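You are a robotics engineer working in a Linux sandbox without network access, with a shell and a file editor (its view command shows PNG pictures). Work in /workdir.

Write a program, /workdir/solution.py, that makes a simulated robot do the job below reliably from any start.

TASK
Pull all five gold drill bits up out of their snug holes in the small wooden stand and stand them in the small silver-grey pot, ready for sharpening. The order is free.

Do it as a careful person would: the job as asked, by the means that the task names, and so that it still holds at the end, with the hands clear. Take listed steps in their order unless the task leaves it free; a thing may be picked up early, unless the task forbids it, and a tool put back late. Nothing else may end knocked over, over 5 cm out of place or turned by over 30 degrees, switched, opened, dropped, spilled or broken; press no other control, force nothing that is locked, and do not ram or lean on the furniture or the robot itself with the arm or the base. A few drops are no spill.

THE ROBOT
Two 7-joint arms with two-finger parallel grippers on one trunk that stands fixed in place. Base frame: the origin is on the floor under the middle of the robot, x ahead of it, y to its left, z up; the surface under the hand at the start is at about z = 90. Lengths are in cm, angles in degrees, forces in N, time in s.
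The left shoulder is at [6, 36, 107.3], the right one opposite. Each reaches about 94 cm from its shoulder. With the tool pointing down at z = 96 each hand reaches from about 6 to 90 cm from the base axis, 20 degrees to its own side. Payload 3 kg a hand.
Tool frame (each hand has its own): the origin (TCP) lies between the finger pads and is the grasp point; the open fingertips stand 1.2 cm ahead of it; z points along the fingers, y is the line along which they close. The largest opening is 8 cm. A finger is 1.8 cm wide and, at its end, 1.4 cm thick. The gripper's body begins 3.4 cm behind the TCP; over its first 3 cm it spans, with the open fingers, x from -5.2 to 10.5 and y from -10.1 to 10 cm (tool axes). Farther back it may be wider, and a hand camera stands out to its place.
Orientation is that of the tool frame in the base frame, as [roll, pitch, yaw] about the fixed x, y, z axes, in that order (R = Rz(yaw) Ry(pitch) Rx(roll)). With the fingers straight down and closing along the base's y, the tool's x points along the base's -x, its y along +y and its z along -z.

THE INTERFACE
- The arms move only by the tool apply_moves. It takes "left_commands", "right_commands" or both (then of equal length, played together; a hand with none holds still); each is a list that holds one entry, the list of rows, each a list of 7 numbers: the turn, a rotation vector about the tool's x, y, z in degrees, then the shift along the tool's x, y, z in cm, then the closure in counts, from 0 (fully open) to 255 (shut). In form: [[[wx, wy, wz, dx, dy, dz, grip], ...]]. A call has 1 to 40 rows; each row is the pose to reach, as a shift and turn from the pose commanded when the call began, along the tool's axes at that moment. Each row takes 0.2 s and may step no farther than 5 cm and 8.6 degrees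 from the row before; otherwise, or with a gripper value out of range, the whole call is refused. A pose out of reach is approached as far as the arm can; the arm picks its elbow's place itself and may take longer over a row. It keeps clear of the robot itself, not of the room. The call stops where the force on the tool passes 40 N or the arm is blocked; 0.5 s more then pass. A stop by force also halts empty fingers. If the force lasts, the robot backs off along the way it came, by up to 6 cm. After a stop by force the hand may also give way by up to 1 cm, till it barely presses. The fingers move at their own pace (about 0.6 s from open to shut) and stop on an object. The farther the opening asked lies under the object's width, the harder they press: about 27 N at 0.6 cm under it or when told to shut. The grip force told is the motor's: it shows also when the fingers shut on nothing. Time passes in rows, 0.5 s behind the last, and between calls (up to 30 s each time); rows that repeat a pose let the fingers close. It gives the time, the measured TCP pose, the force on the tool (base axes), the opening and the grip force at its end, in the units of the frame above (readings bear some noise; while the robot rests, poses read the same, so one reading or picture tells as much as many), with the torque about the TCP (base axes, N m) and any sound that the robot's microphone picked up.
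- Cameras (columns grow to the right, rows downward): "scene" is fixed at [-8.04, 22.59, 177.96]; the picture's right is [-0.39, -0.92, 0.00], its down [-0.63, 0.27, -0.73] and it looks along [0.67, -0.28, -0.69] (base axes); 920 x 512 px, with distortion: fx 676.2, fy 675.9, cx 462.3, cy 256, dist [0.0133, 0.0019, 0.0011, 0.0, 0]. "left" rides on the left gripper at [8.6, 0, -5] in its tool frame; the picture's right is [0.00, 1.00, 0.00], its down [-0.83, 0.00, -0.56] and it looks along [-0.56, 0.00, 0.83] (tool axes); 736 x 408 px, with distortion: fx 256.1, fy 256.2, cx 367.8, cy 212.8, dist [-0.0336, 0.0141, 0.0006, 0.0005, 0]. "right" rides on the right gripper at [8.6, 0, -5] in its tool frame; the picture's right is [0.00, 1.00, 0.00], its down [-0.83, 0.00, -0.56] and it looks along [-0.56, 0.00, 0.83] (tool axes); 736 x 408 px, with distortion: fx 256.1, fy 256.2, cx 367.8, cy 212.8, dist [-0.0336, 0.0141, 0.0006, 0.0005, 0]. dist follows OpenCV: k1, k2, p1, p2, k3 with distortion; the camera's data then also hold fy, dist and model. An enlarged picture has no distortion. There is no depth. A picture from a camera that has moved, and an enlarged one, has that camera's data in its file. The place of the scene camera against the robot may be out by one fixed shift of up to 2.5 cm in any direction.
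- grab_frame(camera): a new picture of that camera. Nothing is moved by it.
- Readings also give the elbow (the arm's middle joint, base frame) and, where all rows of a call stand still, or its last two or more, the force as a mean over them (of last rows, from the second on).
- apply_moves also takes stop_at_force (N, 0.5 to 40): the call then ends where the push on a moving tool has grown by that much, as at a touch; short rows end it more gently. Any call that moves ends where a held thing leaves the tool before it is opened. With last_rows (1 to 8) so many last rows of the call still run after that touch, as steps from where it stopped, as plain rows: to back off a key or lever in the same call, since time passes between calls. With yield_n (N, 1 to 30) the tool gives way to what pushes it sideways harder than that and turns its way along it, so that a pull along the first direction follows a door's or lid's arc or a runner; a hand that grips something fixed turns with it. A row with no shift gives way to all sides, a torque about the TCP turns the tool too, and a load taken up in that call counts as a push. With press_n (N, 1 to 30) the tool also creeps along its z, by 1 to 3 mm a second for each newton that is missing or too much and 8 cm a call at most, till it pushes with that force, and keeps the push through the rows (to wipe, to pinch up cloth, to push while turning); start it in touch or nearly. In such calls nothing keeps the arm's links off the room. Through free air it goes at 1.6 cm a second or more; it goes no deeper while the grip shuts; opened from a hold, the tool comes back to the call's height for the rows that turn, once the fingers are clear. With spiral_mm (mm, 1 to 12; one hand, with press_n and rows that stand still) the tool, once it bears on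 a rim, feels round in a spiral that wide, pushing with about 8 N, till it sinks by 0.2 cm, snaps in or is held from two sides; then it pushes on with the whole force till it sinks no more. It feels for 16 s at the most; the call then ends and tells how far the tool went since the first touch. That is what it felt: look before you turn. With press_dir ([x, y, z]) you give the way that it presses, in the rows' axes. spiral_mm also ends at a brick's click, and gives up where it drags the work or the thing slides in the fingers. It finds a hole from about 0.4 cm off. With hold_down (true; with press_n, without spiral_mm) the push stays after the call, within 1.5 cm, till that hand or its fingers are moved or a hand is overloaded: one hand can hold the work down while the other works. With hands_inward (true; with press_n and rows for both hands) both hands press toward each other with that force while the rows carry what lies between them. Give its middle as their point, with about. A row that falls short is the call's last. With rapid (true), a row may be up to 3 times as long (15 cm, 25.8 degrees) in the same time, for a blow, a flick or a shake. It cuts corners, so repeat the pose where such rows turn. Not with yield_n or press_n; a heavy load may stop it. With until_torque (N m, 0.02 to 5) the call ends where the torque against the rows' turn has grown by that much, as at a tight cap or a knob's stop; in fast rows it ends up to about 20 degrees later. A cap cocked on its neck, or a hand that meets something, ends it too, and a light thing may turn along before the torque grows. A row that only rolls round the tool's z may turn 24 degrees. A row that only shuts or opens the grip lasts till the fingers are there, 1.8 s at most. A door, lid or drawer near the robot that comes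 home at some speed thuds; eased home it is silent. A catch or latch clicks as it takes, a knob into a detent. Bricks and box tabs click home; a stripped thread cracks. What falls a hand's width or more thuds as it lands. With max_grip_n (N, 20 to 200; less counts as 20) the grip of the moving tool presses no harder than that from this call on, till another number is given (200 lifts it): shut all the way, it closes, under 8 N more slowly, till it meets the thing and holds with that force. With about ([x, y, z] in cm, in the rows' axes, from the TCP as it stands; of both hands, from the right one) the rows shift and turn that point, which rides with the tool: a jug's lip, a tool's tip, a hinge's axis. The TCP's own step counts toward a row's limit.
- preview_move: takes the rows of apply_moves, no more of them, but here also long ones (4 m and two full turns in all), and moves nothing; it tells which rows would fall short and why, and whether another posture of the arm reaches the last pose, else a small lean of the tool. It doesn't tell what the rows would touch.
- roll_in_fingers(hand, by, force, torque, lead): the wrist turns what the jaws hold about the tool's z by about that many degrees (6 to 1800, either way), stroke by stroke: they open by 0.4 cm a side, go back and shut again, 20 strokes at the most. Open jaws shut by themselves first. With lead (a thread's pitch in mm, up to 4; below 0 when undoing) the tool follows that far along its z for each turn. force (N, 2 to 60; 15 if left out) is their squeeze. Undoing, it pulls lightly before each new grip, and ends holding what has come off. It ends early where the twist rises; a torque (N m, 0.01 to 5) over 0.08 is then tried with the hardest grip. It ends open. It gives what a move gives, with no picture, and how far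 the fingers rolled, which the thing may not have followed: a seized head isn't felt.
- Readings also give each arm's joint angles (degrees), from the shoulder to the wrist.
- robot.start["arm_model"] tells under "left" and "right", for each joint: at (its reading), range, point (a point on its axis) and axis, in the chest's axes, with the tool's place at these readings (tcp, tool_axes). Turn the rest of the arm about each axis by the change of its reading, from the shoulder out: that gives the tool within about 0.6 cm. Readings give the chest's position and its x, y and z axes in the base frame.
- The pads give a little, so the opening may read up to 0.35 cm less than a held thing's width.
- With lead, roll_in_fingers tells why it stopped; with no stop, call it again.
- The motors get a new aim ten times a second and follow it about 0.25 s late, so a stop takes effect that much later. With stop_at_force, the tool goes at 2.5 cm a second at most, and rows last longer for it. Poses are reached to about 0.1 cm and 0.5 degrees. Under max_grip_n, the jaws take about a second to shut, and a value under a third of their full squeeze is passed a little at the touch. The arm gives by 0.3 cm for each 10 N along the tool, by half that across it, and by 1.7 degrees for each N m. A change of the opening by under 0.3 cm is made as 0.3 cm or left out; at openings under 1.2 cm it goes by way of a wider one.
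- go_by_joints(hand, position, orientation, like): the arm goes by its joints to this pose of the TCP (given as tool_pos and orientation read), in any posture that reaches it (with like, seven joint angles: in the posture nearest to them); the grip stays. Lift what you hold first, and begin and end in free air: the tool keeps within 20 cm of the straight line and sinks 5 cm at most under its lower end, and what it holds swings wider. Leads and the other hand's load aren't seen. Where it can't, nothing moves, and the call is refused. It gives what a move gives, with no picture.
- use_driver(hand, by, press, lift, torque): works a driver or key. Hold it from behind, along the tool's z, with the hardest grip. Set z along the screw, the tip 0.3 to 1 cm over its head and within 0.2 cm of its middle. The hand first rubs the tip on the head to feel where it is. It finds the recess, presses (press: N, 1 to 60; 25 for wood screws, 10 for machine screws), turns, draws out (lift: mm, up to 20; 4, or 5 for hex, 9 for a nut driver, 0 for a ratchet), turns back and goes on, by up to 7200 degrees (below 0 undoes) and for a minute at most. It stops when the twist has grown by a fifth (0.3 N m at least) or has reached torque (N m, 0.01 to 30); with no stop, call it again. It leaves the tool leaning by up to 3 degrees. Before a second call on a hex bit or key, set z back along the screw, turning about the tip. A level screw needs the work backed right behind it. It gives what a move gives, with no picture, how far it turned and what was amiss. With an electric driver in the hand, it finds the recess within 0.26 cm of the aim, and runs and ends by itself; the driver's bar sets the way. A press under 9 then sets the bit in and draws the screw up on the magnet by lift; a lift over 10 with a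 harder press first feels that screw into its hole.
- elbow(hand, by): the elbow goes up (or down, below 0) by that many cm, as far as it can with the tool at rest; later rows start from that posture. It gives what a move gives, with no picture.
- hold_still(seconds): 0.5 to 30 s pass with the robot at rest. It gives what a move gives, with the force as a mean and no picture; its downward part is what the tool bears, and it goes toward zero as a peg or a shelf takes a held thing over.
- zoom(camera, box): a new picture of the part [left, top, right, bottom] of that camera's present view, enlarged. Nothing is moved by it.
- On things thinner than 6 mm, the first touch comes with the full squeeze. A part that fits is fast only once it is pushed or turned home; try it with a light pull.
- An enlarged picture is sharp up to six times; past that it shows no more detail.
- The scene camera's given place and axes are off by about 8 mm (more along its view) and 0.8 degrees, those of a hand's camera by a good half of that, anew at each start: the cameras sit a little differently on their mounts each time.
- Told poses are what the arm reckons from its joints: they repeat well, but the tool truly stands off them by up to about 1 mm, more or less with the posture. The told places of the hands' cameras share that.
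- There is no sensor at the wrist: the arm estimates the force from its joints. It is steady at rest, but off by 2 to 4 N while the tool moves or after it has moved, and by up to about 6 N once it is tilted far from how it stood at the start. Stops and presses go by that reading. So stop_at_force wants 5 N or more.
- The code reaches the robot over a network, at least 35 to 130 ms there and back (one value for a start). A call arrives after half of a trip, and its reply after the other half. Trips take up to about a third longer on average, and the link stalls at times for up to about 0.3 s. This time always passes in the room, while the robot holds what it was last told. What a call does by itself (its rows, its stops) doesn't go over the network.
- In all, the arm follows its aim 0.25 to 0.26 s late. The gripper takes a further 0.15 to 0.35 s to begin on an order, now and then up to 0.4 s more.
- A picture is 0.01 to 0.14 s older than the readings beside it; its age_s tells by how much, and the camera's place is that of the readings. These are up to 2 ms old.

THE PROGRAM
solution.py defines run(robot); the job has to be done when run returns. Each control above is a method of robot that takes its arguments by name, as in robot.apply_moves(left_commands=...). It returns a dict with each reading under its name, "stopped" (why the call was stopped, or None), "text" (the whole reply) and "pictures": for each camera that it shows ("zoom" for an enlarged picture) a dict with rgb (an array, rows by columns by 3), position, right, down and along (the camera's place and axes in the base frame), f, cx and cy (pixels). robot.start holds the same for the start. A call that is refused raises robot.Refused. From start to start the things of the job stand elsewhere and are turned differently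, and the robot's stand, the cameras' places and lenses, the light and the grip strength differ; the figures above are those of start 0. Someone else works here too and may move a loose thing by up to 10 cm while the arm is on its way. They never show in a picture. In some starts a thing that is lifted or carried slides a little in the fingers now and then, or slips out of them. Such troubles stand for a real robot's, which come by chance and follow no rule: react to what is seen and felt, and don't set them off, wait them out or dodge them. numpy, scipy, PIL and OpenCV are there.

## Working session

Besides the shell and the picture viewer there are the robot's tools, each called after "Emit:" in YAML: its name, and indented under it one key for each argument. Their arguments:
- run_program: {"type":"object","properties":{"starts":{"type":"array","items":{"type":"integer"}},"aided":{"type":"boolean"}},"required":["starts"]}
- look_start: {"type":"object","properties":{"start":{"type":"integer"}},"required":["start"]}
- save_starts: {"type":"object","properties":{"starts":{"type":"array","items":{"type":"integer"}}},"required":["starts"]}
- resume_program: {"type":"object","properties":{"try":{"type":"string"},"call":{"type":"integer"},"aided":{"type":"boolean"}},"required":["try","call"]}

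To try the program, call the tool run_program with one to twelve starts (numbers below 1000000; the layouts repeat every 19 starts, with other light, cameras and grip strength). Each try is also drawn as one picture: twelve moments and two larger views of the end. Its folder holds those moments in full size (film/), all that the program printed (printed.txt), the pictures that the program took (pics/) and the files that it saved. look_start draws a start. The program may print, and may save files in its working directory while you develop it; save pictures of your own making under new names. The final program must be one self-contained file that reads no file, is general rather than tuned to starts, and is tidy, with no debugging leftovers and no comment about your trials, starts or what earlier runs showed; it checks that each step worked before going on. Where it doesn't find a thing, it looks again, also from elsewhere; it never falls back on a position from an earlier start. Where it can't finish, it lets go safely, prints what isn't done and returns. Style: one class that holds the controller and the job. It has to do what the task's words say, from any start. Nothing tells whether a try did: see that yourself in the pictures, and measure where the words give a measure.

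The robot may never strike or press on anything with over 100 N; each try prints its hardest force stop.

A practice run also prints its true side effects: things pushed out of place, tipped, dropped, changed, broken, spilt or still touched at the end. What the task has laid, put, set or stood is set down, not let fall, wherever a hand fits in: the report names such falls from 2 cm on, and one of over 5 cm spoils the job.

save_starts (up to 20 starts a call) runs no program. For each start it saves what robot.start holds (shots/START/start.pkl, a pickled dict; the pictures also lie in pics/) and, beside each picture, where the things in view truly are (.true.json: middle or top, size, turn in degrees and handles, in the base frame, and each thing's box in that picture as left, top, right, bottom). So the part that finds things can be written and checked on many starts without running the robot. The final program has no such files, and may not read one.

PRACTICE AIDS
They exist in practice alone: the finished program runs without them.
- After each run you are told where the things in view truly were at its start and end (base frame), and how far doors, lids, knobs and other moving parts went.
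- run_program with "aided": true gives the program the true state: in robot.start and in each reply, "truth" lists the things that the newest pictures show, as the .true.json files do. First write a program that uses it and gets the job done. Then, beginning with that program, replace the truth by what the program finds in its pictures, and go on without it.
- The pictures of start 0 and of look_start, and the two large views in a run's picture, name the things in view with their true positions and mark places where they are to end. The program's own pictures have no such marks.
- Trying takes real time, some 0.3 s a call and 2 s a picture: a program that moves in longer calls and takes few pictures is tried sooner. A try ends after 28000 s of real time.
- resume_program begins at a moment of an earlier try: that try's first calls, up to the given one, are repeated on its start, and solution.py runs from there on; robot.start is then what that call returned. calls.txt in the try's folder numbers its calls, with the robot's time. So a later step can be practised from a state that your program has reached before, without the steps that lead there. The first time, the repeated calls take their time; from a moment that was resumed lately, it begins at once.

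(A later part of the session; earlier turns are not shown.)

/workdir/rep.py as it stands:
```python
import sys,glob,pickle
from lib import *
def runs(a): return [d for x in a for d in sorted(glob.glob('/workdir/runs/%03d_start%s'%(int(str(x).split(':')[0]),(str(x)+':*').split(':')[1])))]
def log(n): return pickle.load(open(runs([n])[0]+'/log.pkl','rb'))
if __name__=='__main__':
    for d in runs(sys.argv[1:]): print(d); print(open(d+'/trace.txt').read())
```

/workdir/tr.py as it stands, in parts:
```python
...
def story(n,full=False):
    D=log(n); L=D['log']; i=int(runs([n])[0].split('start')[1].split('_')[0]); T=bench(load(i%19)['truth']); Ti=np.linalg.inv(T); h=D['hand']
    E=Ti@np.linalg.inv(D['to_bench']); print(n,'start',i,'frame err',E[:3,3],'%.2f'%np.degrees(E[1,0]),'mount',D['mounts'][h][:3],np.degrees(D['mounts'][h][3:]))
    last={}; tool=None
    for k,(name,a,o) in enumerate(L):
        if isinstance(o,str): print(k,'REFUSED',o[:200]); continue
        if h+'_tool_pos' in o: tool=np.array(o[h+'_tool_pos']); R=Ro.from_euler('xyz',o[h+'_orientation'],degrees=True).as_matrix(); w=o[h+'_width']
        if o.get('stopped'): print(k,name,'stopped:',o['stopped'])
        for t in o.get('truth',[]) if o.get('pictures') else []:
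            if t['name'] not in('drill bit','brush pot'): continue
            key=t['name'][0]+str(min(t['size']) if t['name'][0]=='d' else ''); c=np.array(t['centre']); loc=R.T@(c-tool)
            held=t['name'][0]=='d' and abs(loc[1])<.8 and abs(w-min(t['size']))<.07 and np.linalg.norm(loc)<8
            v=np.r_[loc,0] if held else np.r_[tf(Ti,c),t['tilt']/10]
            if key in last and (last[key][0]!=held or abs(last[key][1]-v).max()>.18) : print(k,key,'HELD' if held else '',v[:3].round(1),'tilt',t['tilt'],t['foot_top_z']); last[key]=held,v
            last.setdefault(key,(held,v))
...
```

Emit:
run_program:
  starts: [1,2,3,4,5,6,7,8,9,10]
  aided: true

```text
start 1: the program ran to its end; ended at 149 s after 93 calls; force stops 0; side effects: none; picture: runs/009_start1/film.png
truly, at the start (base frame, cm): drill bit middle [75.0, 13.0, 97.5], turned -90.0 degrees; brush pot middle [65.8, 20.9, 94.3], turned -148.0 degrees; drill bit middle [75.0, 16.0, 97.1], turned -90.0 degrees; drill bit middle [75.0, 19.0, 96.7], turned -90.0 degrees; drill bit middle [75.0, 22.0, 96.3], turned -90.0 degrees; drill bit middle [75.0, 25.0, 95.9], turned -90.0 degrees; tapper slider middle [42.0, -53.0, 115.6], slid to 0.04 (shut 0.0, open 4.1); tapper spindle middle [43.0, -53.0, 115.1], slid to 0.0 (shut 0.0, open 1.2); tapper crank middle [43.0, -57.5, 120.0], turned to 0.0 degrees (shut 0.0, open 360.0); sisal buffing wheel middle [45.0, 29.0, 106.0], turned to 0.0 degrees (shut 0.0, open 360.0); drilled steel plate middle [29.0, -33.0, 90.5], turned -93.0 degrees; buffing machine switch middle [36.4, 50.0, 95.2], turned to -0.0 degrees (shut 0.0, open 50.0); strip end middle [32.0, -78.0, 90.1], turned to 0.0 degrees (shut 0.0, open 130.0); aluminum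 strip middle [39.5, -78.0, 90.1], turned -90.0 degrees; drill press chuck middle [45.0, -10.0, 125.9], turned to 0.0 degrees (shut 0.0, open 360.0); chuck guard middle [42.4, -9.9, 127.3], turned to 0.0 degrees (shut 0.0, open 100.0)
truly, at the end (base frame, cm): drill bit middle [66.4, 22.2, 97.1], turned -115.0 degrees; brush pot middle [65.8, 20.9, 94.3], turned -148.0 degrees; drill bit middle [66.7, 19.6, 96.7], turned -149.0 degrees; drill bit middle [64.5, 21.5, 96.3], turned -89.0 degrees; drill bit middle [64.9, 19.8, 95.9], turned -109.0 degrees; drill bit middle [67.4, 21.1, 95.5], turned -95.0 degrees; tapper slider middle [42.0, -53.0, 115.6], slid to 0.04 (shut 0.0, open 4.1); tapper spindle middle [43.0, -53.0, 115.1], slid to 0.0 (shut 0.0, open 1.2); tapper crank middle [43.0, -57.5, 120.0], turned to 0.0 degrees (shut 0.0, open 360.0); sisal buffing wheel middle [45.0, 29.0, 106.0], turned to 0.0 degrees (shut 0.0, open 360.0); drilled steel plate middle [29.0, -33.0, 90.5], turned -93.0 degrees; strip end middle [32.0, -78.0, 90.1], turned to 0.0 degrees (shut 0.0, open 130.0); aluminum strip middle [39.5, -78.0, 90.1], turned -90.0 degrees; compound box middle [70.0, 52.0, 92.0], turned -82.0 degrees; drill press chuck middle [45.0, -10.0, 125.9], turned to 0.0 degrees (shut 0.0, open 360.0); chuck guard middle [42.4, -9.9, 127.3], turned to 0.0 degrees (shut 0.0, open 100.0)
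truly, parts that move: tapper slider slides from 0 (shut) to 41 (open) mm: 0.4 at the start, 0.4 to 0.4 on the way, 0.4 at the end; tapper spindle slides from 0 (shut) to 12 (open) mm: 0 at the start, 0 to 0 on the way, 0 at the end; tapper crank turns from 0 (shut) to 360 (open) degrees: 0 at the start, 0 to 0 on the way, 0 at the end; sisal buffing wheel turns from 0 (shut) to 360 (open) degrees: 0 at the start, 0 to 0 on the way, 0 at the end; buffing machine switch turns from 0 (shut) to 50 (open) degrees: -0 at the start, -0 to -0 on the way, -0 at the end; strip end turns from 0 (shut) to 130 (open) degrees: 0 at the start, 0 to 0 on the way, 0 at the end; drill press chuck turns from 0 (shut) to 360 (open) degrees: 0 at the start, 0 to 0 on the way, 0 at the end; chuck guard turns from 0 (shut) to 100 (open) degrees: 0 at the start, 0 to 0 on the way, 0 at the end
t=149 cpu=17 calls=94

start 2: the program ran to its end; ended at 62 s after 39 calls; force stops 0; side effects: none; picture: runs/009_start2/film.png
truly, at the start (base frame, cm): drill bit middle [80.0, 43.0, 97.5], turned -90.0 degrees; brush pot middle [64.9, 56.1, 94.3], turned -154.0 degrees; drill bit middle [80.0, 46.0, 97.1], turned -90.0 degrees; drill bit middle [80.0, 49.0, 96.7], turned -90.0 degrees; drill bit middle [80.0, 52.0, 96.3], turned -90.0 degrees; drill bit middle [80.0, 55.0, 95.9], turned -90.0 degrees; chuck guard middle [47.4, 20.1, 127.3], turned to 0.0 degrees (shut 0.0, open 100.0); drill press chuck middle [50.0, 20.0, 125.9], turned to 0.0 degrees (shut 0.0, open 360.0); drill press quill middle [50.0, 20.0, 136.0], slid to -0.0 (shut -0.1, open 6.2); sisal buffing wheel middle [50.0, 59.0, 106.0], turned to 0.0 degrees (shut 0.0, open 360.0); drill press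 speed dial middle [55.0, 27.5, 143.0], turned to 0.0 degrees (shut 0.0, open 120.0); tapper slider middle [47.0, -23.0, 115.6], slid to 0.04 (shut 0.0, open 4.1); tapper spindle middle [48.0, -23.0, 115.1], slid to 0.0 (shut 0.0, open 1.2); drilled steel plate middle [34.0, -3.0, 90.5], turned -93.0 degrees; plain steel plate middle [35.0, 48.0, 90.5], turned -93.0 degrees; door knob middle [33.0, 60.0, 92.4], turned -90.0 degrees
truly, at the end (base frame, cm): drill bit middle [80.0, 43.0, 97.5], turned -90.0 degrees; brush pot middle [64.9, 56.1, 94.3], turned -154.0 degrees; drill bit middle [80.0, 46.0, 97.1], turned -90.0 degrees; drill bit middle [80.0, 49.0, 96.7], turned -90.0 degrees; drill bit middle [80.0, 51.9, 96.3], turned -82.0 degrees; drill bit middle [66.4, 55.4, 95.6], turned -148.0 degrees; chuck guard middle [47.4, 20.1, 127.3], turned to 0.0 degrees (shut 0.0, open 100.0); drill press chuck middle [50.0, 20.0, 125.9], turned to 0.0 degrees (shut 0.0, open 360.0); drill press quill middle [50.0, 20.0, 136.0], slid to -0.0 (shut -0.1, open 6.2); sisal buffing wheel middle [50.0, 59.0, 106.0], turned to 0.0 degrees (shut 0.0, open 360.0); compound box middle [75.0, 82.0, 92.0], turned -82.0 degrees; tapper slider middle [47.0, -23.0, 115.6], slid to 0.04 (shut 0.0, open 4.1); tapper spindle middle [48.0, -23.0, 115.1], slid to 0.0 (shut 0.0, open 1.2); drilled steel plate middle [34.0, -3.0, 90.5], turned -93.0 degrees; drill press speed dial middle [55.0, 27.5, 143.0], turned to 0.0 degrees (shut 0.0, open 120.0); tapper crank middle [48.0, -27.5, 120.0], turned to 0.0 degrees (shut 0.0, open 360.0)
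truly, parts that move: chuck guard turns from 0 (shut) to 100 (open) degrees: 0 at the start, 0 to 0 on the way, 0 at the end; drill press chuck turns from 0 (shut) to 360 (open) degrees: 0 at the start, 0 to 0 on the way, 0 at the end; drill press quill slides from -1 (shut) to 62 (open) mm: -0 at the start, -0 to -0 on the way, -0 at the end; sisal buffing wheel turns from 0 (shut) to 360 (open) degrees: 0 at the start, 0 to 0 on the way, 0 at the end; drill press speed dial turns from 0 (shut) to 120 (open) degrees: 0 at the start, 0 to 0 on the way, 0 at the end; tapper slider slides from 0 (shut) to 41 (open) mm: 0.4 at the start, 0.4 to 0.4 on the way, 0.4 at the end; tapper spindle slides from 0 (shut) to 12 (open) mm: 0 at the start, 0 to 0 on the way, 0 at the end; tapper crank turns from 0 (shut) to 360 (open) degrees: 0 at the start, 0 to 0 on the way, 0 at the end
Not done: the bit did not come up: stopped in row 6 (left hand): the held thing left the tool; the commanded pose is now the measured one
t=62 cpu=11 calls=40

start 3: the program ran to its end; ended at 213 s after 105 calls; force stops 0; side effects: none; picture: runs/009_start3/film.png
truly, at the start (base frame, cm): drill bit middle [80.0, 23.0, 97.5], turned -90.0 degrees; brush pot middle [31.8, 16.2, 94.3], turned 2.0 degrees; drill bit middle [80.0, 26.0, 97.1], turned -90.0 degrees; drill bit middle [80.0, 29.0, 96.7], turned -90.0 degrees; drill bit middle [80.0, 32.0, 96.3], turned -90.0 degrees; drill bit middle [80.0, 35.0, 95.9], turned -90.0 degrees; chuck guard middle [47.4, 0.1, 127.3], turned to 0.0 degrees (shut 0.0, open 100.0); drill press chuck middle [50.0, 0.0, 125.9], turned to 0.0 degrees (shut 0.0, open 360.0); sisal buffing wheel middle [50.0, 39.0, 106.0],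 turned to 0.0 degrees (shut 0.0, open 360.0); drill press quill middle [50.0, 0.0, 136.0], slid to -0.0 (shut -0.1, open 6.2); door knob middle [33.0, 40.0, 92.4], turned -90.0 degrees; plain steel plate middle [35.0, 28.0, 90.5], turned -93.0 degrees; drilled steel plate middle [34.0, -23.0, 90.5], turned -93.0 degrees; buffing machine switch middle [41.4, 60.0, 95.2], turned to -0.0 degrees (shut 0.0, open 50.0); tapper slider middle [47.0, -43.0, 115.6], slid to 0.04 (shut 0.0, open 4.1)
truly, at the end (base frame, cm): drill bit middle [32.0, 16.2, 97.1], turned -143.0 degrees; brush pot middle [31.8, 16.2, 94.3], turned 2.0 degrees; drill bit middle [30.8, 14.4, 96.8], turned -140.0 degrees; drill bit middle [32.3, 17.3, 96.0], turned 149.0 degrees; drill bit middle [30.9, 15.7, 95.5], turned -130.0 degrees; drill bit middle [32.4, 15.1, 95.3], turned -155.0 degrees; chuck guard middle [47.4, 0.1, 127.3], turned to 0.0 degrees (shut 0.0, open 100.0); drill press chuck middle [50.0, 0.0, 125.9], turned to 0.0 degrees (shut 0.0, open 360.0); drill press quill middle [50.0, 0.0, 136.0], slid to -0.0 (shut -0.1, open 6.2); sisal buffing wheel middle [50.0, 39.0, 106.0], turned to 0.0 degrees (shut 0.0, open 360.0); plain steel plate middle [35.0, 28.0, 90.5], turned -93.0 degrees; drilled steel plate middle [34.0, -23.0, 90.5], turned -93.0 degrees; door knob middle [33.0, 40.0, 92.4], turned -90.0 degrees; tapper slider middle [47.0, -43.0, 115.6], slid to 0.04 (shut 0.0, open 4.1); tapper spindle middle [48.0, -43.0, 115.1], slid to 0.0 (shut 0.0, open 1.2)
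truly, parts that move: chuck guard turns from 0 (shut) to 100 (open) degrees: 0 at the start, 0 to 0 on the way, 0 at the end; drill press chuck turns from 0 (shut) to 360 (open) degrees: 0 at the start, 0 to 0 on the way, 0 at the end; sisal buffing wheel turns from 0 (shut) to 360 (open) degrees: 0 at the start, 0 to 0 on the way, 0 at the end; drill press quill slides from -1 (shut) to 62 (open) mm: -0 at the start, -0 to -0 on the way, -0 at the end; buffing machine switch turns from 0 (shut) to 50 (open) degrees: -0 at the start, -0 to -0 on the way, -0 at the end; tapper slider slides from 0 (shut) to 41 (open) mm: 0.4 at the start, 0.4 to 0.4 on the way, 0.4 at the end; tapper spindle slides from 0 (shut) to 12 (open) mm: 0 at the start, 0 to 0 on the way, 0 at the end
t=213 cpu=57 calls=106

start 4: the program ran to its end; ended at 173 s after 96 calls; force stops 0; side effects: none; picture: runs/009_start4/film.png
truly, at the start (base frame, cm): drill bit middle [51.6, -82.7, 97.5], turned -135.0 degrees; brush pot middle [29.8, -60.7, 94.3], turned 55.0 degrees; drill bit middle [53.7, -80.6, 97.1], turned -135.0 degrees; drill bit middle [55.9, -78.5, 96.7], turned -135.0 degrees; drill bit middle [58.0, -76.4, 96.3], turned -135.0 degrees; drill bit middle [60.1, -74.2, 95.9], turned -135.0 degrees; sisal buffing wheel middle [41.7, -50.2, 106.0], turned to 0.0 degrees (shut 0.0, open 360.0); cotton buffing wheel middle [71.4, -20.5, 106.0], turned to 0.0 degrees (shut 0.0, open 360.0); hex bar middle [66.5, -2.8, 90.9], turned -137.0 degrees; door knob middle [30.4, -37.5, 92.4], turned -135.0 degrees; wire wheel middle [87.0, -4.9, 106.0], turned to 0.0 degrees (shut 0.0, open 360.0); buffing machine switch middle [50.5, -29.3, 95.2], turned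 to -0.0 degrees (shut 0.0, open 50.0); plain steel plate middle [23.3, -47.4, 90.5], turned -138.0 degrees; chuck guard middle [12.3, -75.9, 127.3], turned to 0.0 degrees (shut 0.0, open 100.0); drill press chuck middle [14.1, -77.8, 125.9], turned to 0.0 degrees (shut 0.0, open 360.0)
truly, at the end (base frame, cm): drill bit middle [28.4, -60.2, 97.1], turned 170.0 degrees; brush pot middle [29.8, -60.7, 94.3], turned 55.0 degrees; drill bit middle [29.5, -59.3, 96.7], turned -52.0 degrees; drill bit middle [28.9, -62.1, 96.3], turned 180.0 degrees; drill bit middle [31.4, -60.0, 95.9], turned -87.0 degrees; drill bit middle [28.8, -61.3, 95.2], turned -76.0 degrees; sisal buffing wheel middle [41.7, -50.2, 106.0], turned to 0.0 degrees (shut 0.0, open 360.0); drill press chuck middle [14.1, -77.8, 125.9], turned to 0.0 degrees (shut 0.0, open 360.0); chuck guard middle [12.3, -75.9, 127.3], turned to 0.0 degrees (shut 0.0, open 100.0); plain steel plate middle [23.3, -47.4, 90.5], turned -138.0 degrees; cotton buffing wheel middle [71.4, -20.5, 106.0], turned to 0.0 degrees (shut 0.0, open 360.0); drill press quill middle [14.1, -77.8, 136.0], slid to -0.0 (shut -0.1, open 6.2); door knob middle [30.4, -37.5, 92.4], turned -135.0 degrees; hex bar middle [66.5, -2.8, 90.9], turned -137.0 degrees; drill press switch middle [8.7, -72.4, 144.2], turned to -0.0 degrees (shut 0.0, open 50.0); wire wheel middle [87.0, -4.9, 106.0], turned to 0.0 degrees (shut 0.0, open 360.0)
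truly, parts that move: sisal buffing wheel turns from 0 (shut) to 360 (open) degrees: 0 at the start, 0 to 0 on the way, 0 at the end; cotton buffing wheel turns from 0 (shut) to 360 (open) degrees: 0 at the start, 0 to 0 on the way, 0 at the end; wire wheel turns from 0 (shut) to 360 (open) degrees: 0 at the start, 0 to 0 on the way, 0 at the end; buffing machine switch turns from 0 (shut) to 50 (open) degrees: -0 at the start, -0 to -0 on the way, -0 at the end; chuck guard turns from 0 (shut) to 100 (open) degrees: 0 at the start, 0 to 0 on the way, 0 at the end; drill press chuck turns from 0 (shut) to 360 (open) degrees: 0 at the start, 0 to 0 on the way, 0 at the end; drill press quill slides from -1 (shut) to 62 (open) mm: -0 at the start, -0 to -0 on the way, -0 at the end; drill press switch turns from 0 (shut) to 50 (open) degrees: -0 at the start, -0 to -0 on the way, -0 at the end
t=173 cpu=22 calls=97

start 5: the program ran to its end; ended at 151 s after 93 calls; force stops 0; side effects: none; picture: runs/009_start5/film.png
truly, at the start (base frame, cm): drill bit middle [61.5, 72.8, 97.5], turned -45.0 degrees; brush pot middle [56.7, 57.8, 94.3], turned 95.0 degrees; drill bit middle [59.4, 75.0, 97.1], turned -45.0 degrees; drill bit middle [57.3, 77.1, 96.7], turned -45.0 degrees; drill bit middle [55.2, 79.2, 96.3], turned -45.0 degrees; drill bit middle [53.0, 81.3, 95.9], turned -45.0 degrees; drill press chuck middle [56.6, 35.4, 125.9], turned to 0.0 degrees (shut 0.0, open 360.0); chuck guard middle [54.7, 33.5, 127.3], turned to 0.0 degrees (shut 0.0, open 100.0); sisal buffing wheel middle [29.0, 62.9, 106.0], turned to 0.0 degrees (shut 0.0, open 360.0); tapper slider middle [84.9, 2.9, 115.6], slid to 0.04 (shut 0.0, open 4.1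); drilled steel plate middle [61.5, 7.8, 90.5], turned -48.0 degrees; tapper crank middle [88.7, 0.4, 120.0], turned to 0.0 degrees (shut 0.0, open 360.0); plain steel plate middle [26.2, 44.5, 90.5], turned -48.0 degrees
truly, at the end (base frame, cm): drill bit middle [56.6, 56.1, 97.1], turned -44.0 degrees; brush pot middle [56.7, 57.8, 94.3], turned 95.0 degrees; drill bit middle [55.6, 58.6, 96.7], turned -128.0 degrees; drill bit middle [55.2, 57.2, 96.3], turned -105.0 degrees; drill bit middle [58.2, 57.5, 95.9], turned -57.0 degrees; drill bit middle [57.4, 59.0, 95.5], turned -58.0 degrees; drill press chuck middle [56.6, 35.4, 125.9], turned to 0.0 degrees (shut 0.0, open 360.0); chuck guard middle [54.7, 33.5, 127.3], turned to 0.0 degrees (shut 0.0, open 100.0); sisal buffing wheel middle [29.0, 62.9, 106.0], turned to 0.0 degrees (shut 0.0, open 360.0); tapper slider middle [84.9, 2.9, 115.6], slid to 0.04 (shut 0.0, open 4.1); drilled steel plate middle [61.5, 7.8, 90.5], turned -48.0 degrees; tapper crank middle [88.7, 0.4, 120.0], turned to 0.0 degrees (shut 0.0, open 360.0); plain steel plate middle [26.2, 44.5, 90.5], turned -48.0 degrees; oil bottle middle [93.3, 41.0, 98.5], turned -45.0 degrees
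truly, parts that move: drill press chuck turns from 0 (shut) to 360 (open) degrees: 0 at the start, 0 to 0 on the way, 0 at the end; chuck guard turns from 0 (shut) to 100 (open) degrees: 0 at the start, 0 to 0 on the way, 0 at the end; sisal buffing wheel turns from 0 (shut) to 360 (open) degrees: 0 at the start, 0 to 0 on the way, 0 at the end; tapper slider slides from 0 (shut) to 41 (open) mm: 0.4 at the start, 0.4 to 0.4 on the way, 0.4 at the end; tapper crank turns from 0 (shut) to 360 (open) degrees: 0 at the start, 0 to 0 on the way, 0 at the end; drill press quill slides from -1 (shut) to 62 (open) mm: -0 at the start, -0 to -0 on the way, -0 at the end
t=151 cpu=17 calls=94

start 6: the program ran to its end; ended at 160 s after 93 calls; force stops 0; side effects: none; picture: runs/009_start6/film.png
truly, at the start (base frame, cm): drill bit middle [75.0, -22.0, 97.5], turned -90.0 degrees; brush pot middle [62.1, -12.0, 94.3], turned -162.0 degrees; drill bit middle [75.0, -19.0, 97.1], turned -90.0 degrees; drill bit middle [75.0, -16.0, 96.7], turned -90.0 degrees; drill bit middle [75.0, -13.0, 96.3], turned -90.0 degrees; drill bit middle [75.0, -10.0, 95.9], turned -90.0 degrees; chuck guard middle [42.4, -44.9, 127.3], turned to 0.0 degrees (shut 0.0, open 100.0); drill press chuck middle [45.0, -45.0, 125.9], turned to 0.0 degrees (shut 0.0, open 360.0); drill press quill middle [45.0, -45.0, 136.0], slid to -0.0 (shut -0.1, open 6.2); compound box middle [70.0, 17.0, 92.0], turned -82.0 degrees; sisal buffing wheel middle [45.0, -6.0, 106.0], turned to 0.0 degrees (shut 0.0, open 360.0); buffing machine switch middle [36.4, 15.0, 95.2], turned to -0.0 degrees (shut 0.0, open 50.0); plain steel plate middle [30.0, -17.0, 90.5], turned -93.0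 degrees; shop rag middle [73.0, 45.0, 90.3], its own corners [[65.4, 50.4, 90.1], [65.4, 49.8, 90.3], [65.8, 49.9, 90.4], [66.1, 50.3, 90.6]], 27% lying open
truly, at the end (base frame, cm): drill bit middle [62.7, -10.6, 97.1], turned -139.0 degrees; brush pot middle [62.1, -12.0, 94.3], turned -162.0 degrees; drill bit middle [61.4, -12.9, 96.7], turned -33.0 degrees; drill bit middle [60.6, -11.5, 96.3], turned -27.0 degrees; drill bit middle [63.0, -13.1, 95.9], turned -71.0 degrees; drill bit middle [63.6, -11.5, 95.5], turned -58.0 degrees; sisal buffing wheel middle [45.0, -6.0, 106.0], turned to 0.0 degrees (shut 0.0, open 360.0); compound box middle [70.0, 17.0, 92.0], turned -82.0 degrees; cotton buffing wheel middle [45.0, 36.0, 106.0], turned to 0.0 degrees (shut 0.0, open 360.0); plain steel plate middle [30.0, -17.0, 90.5], turned -93.0 degrees; door knob middle [28.0, -5.0, 92.4], turned -90.0 degrees; shop rag middle [73.0, 45.0, 90.3], its own corners [[65.4, 50.4, 90.1], [65.4, 49.8, 90.3], [65.8, 49.9, 90.4], [66.1, 50.3, 90.6]], 27% lying open
truly, parts that move: chuck guard turns from 0 (shut) to 100 (open) degrees: 0 at the start, 0 to 0 on the way, 0 at the end; drill press chuck turns from 0 (shut) to 360 (open) degrees: 0 at the start, 0 to 0 on the way, 0 at the end; drill press quill slides from -1 (shut) to 62 (open) mm: -0 at the start, -0 to -0 on the way, -0 at the end; sisal buffing wheel turns from 0 (shut) to 360 (open) degrees: 0 at the start, 0 to 0 on the way, 0 at the end; buffing machine switch turns from 0 (shut) to 50 (open) degrees: -0 at the start, -0 to -0 on the way, -0 at the end; cotton buffing wheel turns from 0 (shut) to 360 (open) degrees: 0 at the start, 0 to 0 on the way, 0 at the end
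t=160 cpu=22 calls=94

start 7: the program ran to its end; ended at 164 s after 91 calls; force stops 0; side effects: none; picture: runs/009_start7/film.png
truly, at the start (base frame, cm): drill bit middle [75.0, 8.0, 97.5], turned -90.0 degrees; brush pot middle [46.8, 13.7, 94.3], turned 53.0 degrees; drill bit middle [75.0, 11.0, 97.1], turned -90.0 degrees; drill bit middle [75.0, 14.0, 96.7], turned -90.0 degrees; drill bit middle [75.0, 17.0, 96.3], turned -90.0 degrees; drill bit middle [75.0, 20.0, 95.9], turned -90.0 degrees; tapper crank middle [43.0, -62.5, 120.0], turned to 0.0 degrees (shut 0.0, open 360.0); tapper spindle middle [43.0, -58.0, 115.1], slid to 0.0 (shut 0.0, open 1.2); tapper slider middle [42.0, -58.0, 115.6], slid to 0.04 (shut 0.0, open 4.1); sisal buffing wheel middle [45.0, 24.0, 106.0], turned to 0.0 degrees (shut 0.0, open 360.0); buffing machine switch middle [36.4, 45.0, 95.2], turned to -0.0 degrees (shut 0.0, open 50.0); aluminum strip middle [67.8, -80.6, 90.1], turned -10.0 degrees; second strip end middle [66.5, -88.0, 90.1], turned to 0.0 degrees (shut 0.0, open 130.0); spray can middle [83.0, -47.0, 100.0], turned -90.0 degrees; cotton buffing wheel middle [45.0, 66.0, 106.0], turned to 0.0 degrees (shut 0.0, open 360.0); compound box middle [70.0, 47.0, 92.0], turned -82.0 degrees
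truly, at the end (base frame, cm): drill bit middle [48.6, 14.1, 97.0], turned 75.0 degrees; brush pot middle [47.2, 13.2, 94.3], turned 52.0 degrees; drill bit middle [47.7, 14.5, 96.5], turned 136.0 degrees; drill bit middle [46.2, 13.9, 96.0], turned -108.0 degrees; drill bit middle [47.7, 12.0, 95.7], turned -93.0 degrees; drill bit middle [46.4, 12.4, 95.2], turned -105.0 degrees; tapper crank middle [43.0, -62.5, 120.0], turned to 0.0 degrees (shut 0.0, open 360.0); tapper spindle middle [43.0, -58.0, 115.1], slid to 0.0 (shut 0.0, open 1.2); tapper slider middle [42.0, -58.0, 115.6], slid to 0.04 (shut 0.0, open 4.1); sisal buffing wheel middle [45.0, 24.0, 106.0], turned to 0.0 degrees (shut 0.0, open 360.0); drill press chuck middle [45.0, -15.0, 125.9], turned to 0.0 degrees (shut 0.0, open 360.0); chuck guard middle [42.4, -14.9, 127.3], turned to 0.0 degrees (shut 0.0, open 100.0); door knob middle [28.0, 25.0, 92.4], turned -90.0 degrees; drill press quill middle [45.0, -15.0, 136.0], slid to -0.0 (shut -0.1, open 6.2); aluminum strip middle [67.8, -80.6, 90.1], turned -10.0 degrees; buffing machine switch middle [36.4, 45.0, 95.2], turned to -0.0 degrees (shut 0.0, open 50.0)
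truly, parts that move: tapper crank turns from 0 (shut) to 360 (open) degrees: 0 at the start, 0 to 0 on the way, 0 at the end; tapper spindle slides from 0 (shut) to 12 (open) mm: 0 at the start, 0 to 0 on the way, 0 at the end; tapper slider slides from 0 (shut) to 41 (open) mm: 0.4 at the start, 0.4 to 0.4 on the way, 0.4 at the end; sisal buffing wheel turns from 0 (shut) to 360 (open) degrees: 0 at the start, 0 to 0 on the way, 0 at the end; buffing machine switch turns from 0 (shut) to 50 (open) degrees: -0 at the start, -0 to -0 on the way, -0 at the end; second strip end turns from 0 (shut) to 130 (open) degrees: 0 at the start, 0 to 0 on the way, 0 at the end; cotton buffing wheel turns from 0 (shut) to 360 (open) degrees: 0 at the start, 0 to 0 on the way, 0 at the end; drill press chuck turns from 0 (shut) to 360 (open) degrees: 0 at the start, 0 to 0 on the way, 0 at the end
t=163 cpu=25 calls=92

start 8: the program ran to its end; ended at 118 s after 75 calls; force stops 0; side effects: none; picture: runs/009_start8/film.png
truly, at the start (base frame, cm): drill bit middle [75.0, 18.0, 97.5], turned -90.0 degrees; brush pot middle [47.3, 20.5, 94.3], turned -78.0 degrees; drill bit middle [75.0, 21.0, 97.1], turned -90.0 degrees; drill bit middle [75.0, 24.0, 96.7], turned -90.0 degrees; drill bit middle [75.0, 27.0, 96.3], turned -90.0 degrees; drill bit middle [75.0, 30.0, 95.9], turned -90.0 degrees; sisal buffing wheel middle [45.0, 34.0, 106.0], turned to 0.0 degrees (shut 0.0, open 360.0); spray can middle [83.0, -37.0, 100.0], turned -90.0 degrees; oil bottle middle [75.0, -27.0, 98.5], turned -90.0 degrees; door knob middle [28.0, 35.0, 92.4], turned -90.0 degrees; buffing machine switch middle [36.4, 55.0, 95.2], turned to -0.0 degrees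 (shut 0.0, open 50.0); drill press chuck middle [45.0, -5.0, 125.9], turned to 0.0 degrees (shut 0.0, open 360.0); plain steel plate middle [30.0, 23.0, 90.5], turned -93.0 degrees; chuck guard middle [42.4, -4.9, 127.3], turned to 0.0 degrees (shut 0.0, open 100.0); aluminum strip middle [67.8, -70.6, 90.1], turned -10.0 degrees
truly, at the end (base frame, cm): drill bit middle [75.0, 18.0, 97.5], turned -90.0 degrees; brush pot middle [47.3, 20.5, 94.3], turned -78.0 degrees; drill bit middle [74.9, 21.1, 97.1], turned -82.0 degrees; drill bit middle [45.9, 20.1, 96.3], turned -47.0 degrees; drill bit middle [46.9, 18.9, 95.9], turned -148.0 degrees; drill bit middle [48.5, 19.8, 95.5], turned -131.0 degrees; spray can middle [83.0, -37.0, 100.0], turned -90.0 degrees; oil bottle middle [75.0, -27.0, 98.5], turned -90.0 degrees; sisal buffing wheel middle [45.0, 34.0, 106.0], turned to 0.0 degrees (shut 0.0, open 360.0); compound box middle [70.0, 57.0, 92.0], turned -82.0 degrees; drill press chuck middle [45.0, -5.0, 125.9], turned to 0.0 degrees (shut 0.0, open 360.0); chuck guard middle [42.4, -4.9, 127.3], turned to 0.0 degrees (shut 0.0, open 100.0); aluminum strip middle [67.8, -70.6, 90.1], turned -10.0 degrees
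truly, parts that move: sisal buffing wheel turns from 0 (shut) to 360 (open) degrees: 0 at the start, 0 to 0 on the way, 0 at the end; buffing machine switch turns from 0 (shut) to 50 (open) degrees: -0 at the start, -0 to -0 on the way, -0 at the end; drill press chuck turns from 0 (shut) to 360 (open) degrees: 0 at the start, 0 to 0 on the way, 0 at the end; chuck guard turns from 0 (shut) to 100 (open) degrees: 0 at the start, 0 to 0 on the way, 0 at the end
Not done: the bit did not come up: stopped in row 6 (left hand): the held thing left the tool; the commanded pose is now the measured one
t=118 cpu=14 calls=76

start 9: the program ran to its end; ended at 180 s after 101 calls; force stops 0; side effects: none; picture: runs/009_start9/film.png
truly, at the start (base frame, cm): drill bit middle [80.0, 23.0, 97.5], turned -90.0 degrees; brush pot middle [42.8, 22.3, 94.3], turned 82.0 degrees; drill bit middle [80.0, 26.0, 97.1], turned -90.0 degrees; drill bit middle [80.0, 29.0, 96.7], turned -90.0 degrees; drill bit middle [80.0, 32.0, 96.3], turned -90.0 degrees; drill bit middle [80.0, 35.0, 95.9], turned -90.0 degrees; chuck guard middle [47.4, 0.1, 127.3], turned to 0.0 degrees (shut 0.0, open 100.0); drill press chuck middle [50.0, 0.0, 125.9], turned to 0.0 degrees (shut 0.0, open 360.0); drill press quill middle [50.0, 0.0, 136.0], slid to -0.0 (shut -0.1, open 6.2); sisal buffing wheel middle [50.0, 39.0, 106.0], turned to 0.0 degrees (shut 0.0, open 360.0); door knob middle [33.0, 40.0, 92.4], turned -90.0 degrees; plain steel plate middle [35.0, 28.0, 90.5], turned -94.0 degrees; buffing machine switch middle [41.4, 60.0, 95.2], turned to -0.0 degrees (shut 0.0, open 50.0); drilled steel plate middle [34.0, -23.0, 90.5], turned -93.0 degrees; tapper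 slider middle [47.0, -43.0, 115.6], slid to 0.04 (shut 0.0, open 4.1); tapper spindle middle [48.0, -43.0, 115.1], slid to 0.0 (shut 0.0, open 1.2)
truly, at the end (base frame, cm): drill bit middle [41.8, 21.3, 97.1], turned -118.0 degrees; brush pot middle [42.8, 22.3, 94.3], turned 82.0 degrees; drill bit middle [41.4, 23.0, 96.8], turned -179.0 degrees; drill bit middle [43.2, 23.7, 96.3], turned -61.0 degrees; drill bit middle [43.1, 20.7, 95.9], turned -125.0 degrees; drill bit middle [42.5, 23.3, 95.2], turned -89.0 degrees; chuck guard middle [47.4, 0.1, 127.3], turned to 0.0 degrees (shut 0.0, open 100.0); drill press chuck middle [50.0, 0.0, 125.9], turned to 0.0 degrees (shut 0.0, open 360.0); sisal buffing wheel middle [50.0, 39.0, 106.0], turned to 0.0 degrees (shut 0.0, open 360.0); plain steel plate middle [35.0, 28.0, 90.5], turned -94.0 degrees; door knob middle [33.0, 40.0, 92.4], turned -90.0 degrees; drilled steel plate middle [34.0, -23.0, 90.5], turned -93.0 degrees; tapper slider middle [47.0, -43.0, 115.6], slid to 0.04 (shut 0.0, open 4.1)
truly, parts that move: chuck guard turns from 0 (shut) to 100 (open) degrees: 0 at the start, 0 to 0 on the way, 0 at the end; drill press chuck turns from 0 (shut) to 360 (open) degrees: 0 at the start, 0 to 0 on the way, 0 at the end; drill press quill slides from -1 (shut) to 62 (open) mm: -0 at the start, -0 to -0 on the way, -0 at the end; sisal buffing wheel turns from 0 (shut) to 360 (open) degrees: 0 at the start, 0 to 0 on the way, 0 at the end; buffing machine switch turns from 0 (shut) to 50 (open) degrees: -0 at the start, -0 to -0 on the way, -0 at the end; tapper slider slides from 0 (shut) to 41 (open) mm: 0.4 at the start, 0.4 to 0.4 on the way, 0.4 at the end; tapper spindle slides from 0 (shut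) to 12 (open) mm: 0 at the start, 0 to 0 on the way, 0 at the end
t=180 cpu=24 calls=102

start 10: the program ran to its end; ended at 204 s after 106 calls; force stops 0; side effects: none; picture: runs/009_start10/film.png
truly, at the start (base frame, cm): drill bit middle [75.7, 65.8, 97.5], turned -45.0 degrees; brush pot middle [52.3, 25.7, 94.3], turned 132.0 degrees; drill bit middle [73.5, 67.9, 97.1], turned -45.0 degrees; drill bit middle [71.4, 70.0, 96.7], turned -45.0 degrees; drill bit middle [69.3, 72.1, 96.3], turned -45.0 degrees; drill bit middle [67.2, 74.2, 95.9], turned -45.0 degrees; sisal buffing wheel middle [43.1, 55.9, 106.0], turned to 0.0 degrees (shut 0.0, open 360.0); chuck guard middle [68.8, 26.5, 127.3], turned to 0.0 degrees (shut 0.0, open 100.0); drill press chuck middle [70.7, 28.3, 125.9], turned to 0.0 degrees (shut 0.0, open 360.0); drill press quill middle [70.7, 28.3, 136.0], slid to -0.0 (shut -0.1, open 6.2); drilled steel plate middle [75.7, 0.7, 90.5], turned -48.0 degrees; door knob middle [30.4, 44.5, 92.4], turned -45.0 degrees; plain steel plate middle [40.3, 37.5, 90.5], turned -48.0 degrees
truly, at the end (base frame, cm): drill bit middle [52.8, 24.3, 97.1], turned -54.0 degrees; brush pot middle [52.2, 25.7, 94.3], turned 131.0 degrees; drill bit middle [50.8, 25.8, 96.7], turned -62.0 degrees; drill bit middle [51.8, 24.3, 96.4], turned -50.0 degrees; drill bit middle [53.5, 26.7, 95.9], turned -56.0 degrees; drill bit middle [51.5, 25.3, 95.1], turned -88.0 degrees; chuck guard middle [68.8, 26.5, 127.3], turned to 0.0 degrees (shut 0.0, open 100.0); drill press chuck middle [70.7, 28.3, 125.9], turned to 0.0 degrees (shut 0.0, open 360.0); drill press quill middle [70.7, 28.3, 136.0], slid to -0.0 (shut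 -0.1, open 6.2); plain steel plate middle [40.3, 37.5, 90.5], turned -48.0 degrees; sisal buffing wheel middle [43.1, 55.9, 106.0], turned to 0.0 degrees (shut 0.0, open 360.0); drilled steel plate middle [75.7, 0.7, 90.5], turned -48.0 degrees
truly, parts that move: sisal buffing wheel turns from 0 (shut) to 360 (open) degrees: 0 at the start, 0 to 0 on the way, 0 at the end; chuck guard turns from 0 (shut) to 100 (open) degrees: 0 at the start, 0 to 0 on the way, 0 at the end; drill press chuck turns from 0 (shut) to 360 (open) degrees: 0 at the start, 0 to 0 on the way, 0 at the end; drill press quill slides from -1 (shut) to 62 (open) mm: -0 at the start, -0 to -0 on the way, -0 at the end
t=204 cpu=44 calls=107
```

```bash
cd /workdir; python - <<'E'
p='rep.py'; s=open(p).read()
s=s.replace("def runs(a): return [sorted(glob.glob(f'/workdir/runs/{int(x):03d}_*'))[0] for x in a]","def runs(a): return [d for x in a for d in sorted(glob.glob('/workdir/runs/%03d_start%s'%(int(str(x).split(':')[0]),(str(x)+':*').split(':')[1])))]")
open(p,'w').write(s)
p='tr.py'; s=open(p).read()
s=s.replace("abs(loc[1])<.4 and abs(w-min(t['size']))<.2 and","abs(loc[1])<.8 and abs(w-min(t['size']))<.07 and")
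open(p,'w').write(s)
E
python tr.py 9:2 9:8 9:7 9:10 | cut -c1-130; python - <<'E'
from rep import *
L=log('9:2')['log']
for k in range(30,35):
    n,a,o=L[k]; print(k,n,o.get('left_tool_pos'),o.get('left_width'),o.get('left_grasp_force'),o.get('left_force'),o.get('time'))
print(L[33][2]['text'][:600])
E
```

```text
9:2 start 2 frame err [-0.02 -0.01 -0.13] -0.10 mount [ 0.01 -0.33 -0.45] [ 0.15 -0.56 -0.23]
19 d0.6 HELD [ 0.1 -0.1  4.5] tilt 1 [98.2, 108.5]
28 d0.6  [-13.7   6.4  95.6] tilt 0 [90.4, 100.7]
33 apply_moves stopped: stopped in row 6 (left hand): the held thing left the tool; the commanded pose is now the measured one
9:8 start 8 frame err [-0.08  0.04  0.01] -0.41 mount [-0.02 -0.01  0.44] [ 0.25 -0.03  0.59]
19 d0.6  [  0.    6.  103.6] tilt 0 [98.4, 108.7]
22 d0.6  [-26.3  -4.2 105.5] tilt 0 [100.4, 110.7]
25 d0.6  [-26.5  -4.2  95.6] tilt 0 [90.4, 100.7]
35 d0.7 HELD [-0.  -0.   4.3] tilt 0 [98.4, 109.5]
45 d0.7  [-28.1  -5.1  95.9] tilt 0 [90.4, 101.5]
52 d0.8 HELD [-0.1  0.   4.8] tilt 1 [98.3, 110.2]
62 d0.8  [-29.1  -3.9  96.3] tilt 0 [90.4, 102.3]
69 apply_moves stopped: stopped in row 6 (left hand): the held thing left the tool; the commanded pose is now the measured one
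9:7 start 7 frame err [ 0.08  0.09 -0.11] 0.26 mount [ 0.52 -0.24 -0.66] [-0.12 -0.2  -0.02]
18 d0.6 HELD [ 0.1 -0.   4.5] tilt 1 [98.3, 108.6]
27 d0.6  [-26.9  -1.3  95.6] tilt 0 [90.4, 100.7]
34 d0.7 HELD [0.1 0.  4.2] tilt 0 [98.3, 109.4]
43 d0.7  [-27.    0.5  95.9] tilt 0 [90.4, 101.5]
50 d0.8 HELD [ 0.2 -0.   4.6] tilt 0 [98.3, 110.2]
57 d0.7 HELD [-2.7 -0.2  5.1] tilt 0 [90.4, 101.5]
60 d0.8  [-28.8  -1.7  96.3] tilt 0 [90.4, 102.3]
60 d0.7  [-27.    0.5  95.9] tilt 0 [90.4, 101.5]
67 d0.9 HELD [-2.1 -0.   4.7] tilt 0 [98.3, 111.0]
76 d0.9  [-28.    1.2  96.5] tilt 21 [90.4, 102.6]
76 d0.8  [-29.2   0.4  96. ] tilt 24 [90.3, 101.6]
76 d0.7  [-27.8  -1.5  95.7] tilt 22 [90.3, 101.0]
76 d0.6  [-29.   -1.1  95.2] tilt 23 [90.4, 100.1]
82 d1.0  [  0.  -6. 105.] tilt 0 [98.2, 111.7]
85 d1.0  [-29.    1.  111.8] tilt 1 [105.0, 118.5]
87 apply_moves stopped: stopped in row 24 (left hand): the force on the tool changed by as much as was asked; the commanded pose n
88 d1.0  [-29.    0.8 101.2] tilt 1 [94.4, 108.0]
88 b  [-29.    0.7  94.8] tilt 16 [89.7, 99.8]
88 d0.9  [-29.2   2.6  96.6] tilt 26 [90.7, 102.6]
88 d0.8  [-30.3   1.7  96.1] tilt 39 [91.1, 101.1]
88 d0.7  [-28.9  -0.2  96.4] tilt 21 [91.1, 101.8]
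88 d0.6  [-30.    0.1  95.7] tilt 37 [91.4, 100.1]
91 d1.0  [-26.4   0.1  97. ] tilt 16 [90.3, 103.7]
91 b  [-27.8  -0.8  94.3] tilt 0 [90.0, 98.5]
91 d0.9  [-27.3   0.5  96.5] tilt 22 [90.4, 102.5]
91 d0.8  [-28.8  -0.1  96. ] tilt 24 [90.3, 101.6]
91 d0.7  [-27.3  -2.   95.7] tilt 22 [90.4, 101.0]
91 d0.6  [-28.6  -1.6  95.2] tilt 24 [90.4, 100.1]
9:10 start 10 frame err [ 0.08 -0.04 -0.32] -0.20 mount [ 0.19  0.52 -0.02] [-0.18 -0.18  0.07]
22 d0.6 HELD [ 1.9 -0.   3.9] tilt 0 [98.3, 108.6]
28 apply_moves stopped: stopped in row 21 (left hand): the force on the tool changed by as much as was asked; the commanded pose n
32 d0.6  [-46.  -17.5  95.3] tilt 23 [90.4, 100.2]
40 d0.7 HELD [1.8 0.  3.6] tilt 0 [98.3, 109.5]
50 d0.7  [-43.3 -17.9  96. ] tilt 0 [90.4, 101.5]
50 d0.6  [-45.9 -17.7  95.2] tilt 24 [90.4, 100.1]
58 d0.8 HELD [1.9 0.  4. ] tilt 0 [98.3, 110.2]
66 apply_moves stopped: stopped in row 27 (left hand): the force on the tool changed by as much as was asked; the commanded pose n
67 d0.6  [-45.9 -17.5  95.2] tilt 24 [90.4, 100.1]
70 d0.8  [-46.2 -18.4  96.4] tilt 0 [90.4, 102.3]
70 d0.6  [-45.8 -17.5  95.2] tilt 26 [90.4, 99.9]
78 d0.9 HELD [2.1 0.  4.3] tilt 0 [98.5, 111.2]
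85 d0.9  [-45.9 -16.7  97.8] tilt 1 [91.4, 104.2]
85 d0.8 HELD [ 1.1 -0.2  6.2] tilt 1 [90.4, 102.3]
88 d0.9  [-45.8 -16.7  96.7] tilt 0 [90.4, 103.1]
88 d0.8  [-46.1 -18.5  96.4] tilt 1 [90.4, 102.3]
96 d1.0  [ -0.1  -6.  105. ] tilt 1 [98.2, 111.8]
100 d1.0  [-45.3 -19.2 112.8] tilt 1 [106.0, 119.6]
102 apply_moves stopped: stopped in row 32 (left hand): the force on the tool changed by as much as was asked; the commanded pose 
103 d1.0  [-45.5 -19.1  97.7] tilt 1 [91.0, 104.5]
103 d0.9 HELD [-6.7 -0.3  0.3] tilt 1 [90.4, 103.1]
103 d0.8 HELD [-6.4  0.6  1.9] tilt 0 [90.4, 102.3]
106 d1.0  [-45.5 -19.1  97.1] tilt 0 [90.4, 103.9]
106 d0.9  [-45.8 -16.7  96.7] tilt 0 [90.4, 103.1]
106 d0.8  [-46.2 -18.4  96.4] tilt 1 [90.4, 102.3]
30 go_by_joints [79.95, 52.02, 108.04] 2.0 0.1 [0.2, 1.3, -1.0] 53.5
31 apply_moves [80.05, 52.0, 100.61] 2.0 0.1 [0.8, 0.7, 1.2] 55.0
32 apply_moves [80.05, 52.0, 100.63] 0.7 30.7 [0.9, 1.0, 1.4] 56.6
33 apply_moves [80.03, 51.92, 104.77] 0.0 24.5 [1.9, 1.0, -0.2] 58.2
34 grab_frame None None None None None
time: 58.2
left_tool_pos: [80.03, 51.92, 104.77]
left_orientation: [179.7, 0.0, 90.3]
left_force: [1.9, 1.0, -0.2]
left_moment: [-0.14, 0.3, -0.1]
left_width: 0.0
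left_grasp_force: 24.5
left_joint angles: [-17.8, 43.2, 9.7, 58.3, -6.7, 78.6, -99.2]
left_elbow: [32.7, 43.1, 124.8]
right_tool_pos: [32.99, 6.61, 123.87]
right_orientation: [180.0, -0.1, 179.9]
right_force: [-0.7, -0.1, -0.7]
right_moment: [0.05, -0.08, -0.02]
right_width: 8.0
right_grasp_force: 0.1
right_joint angles: [50.4, -10.0, 6.5, 105.2, 1.2, 84.8, 56.8]
right_elbow: [6.89, -33.39, 139.8]
left joints allow a turn about the t
```

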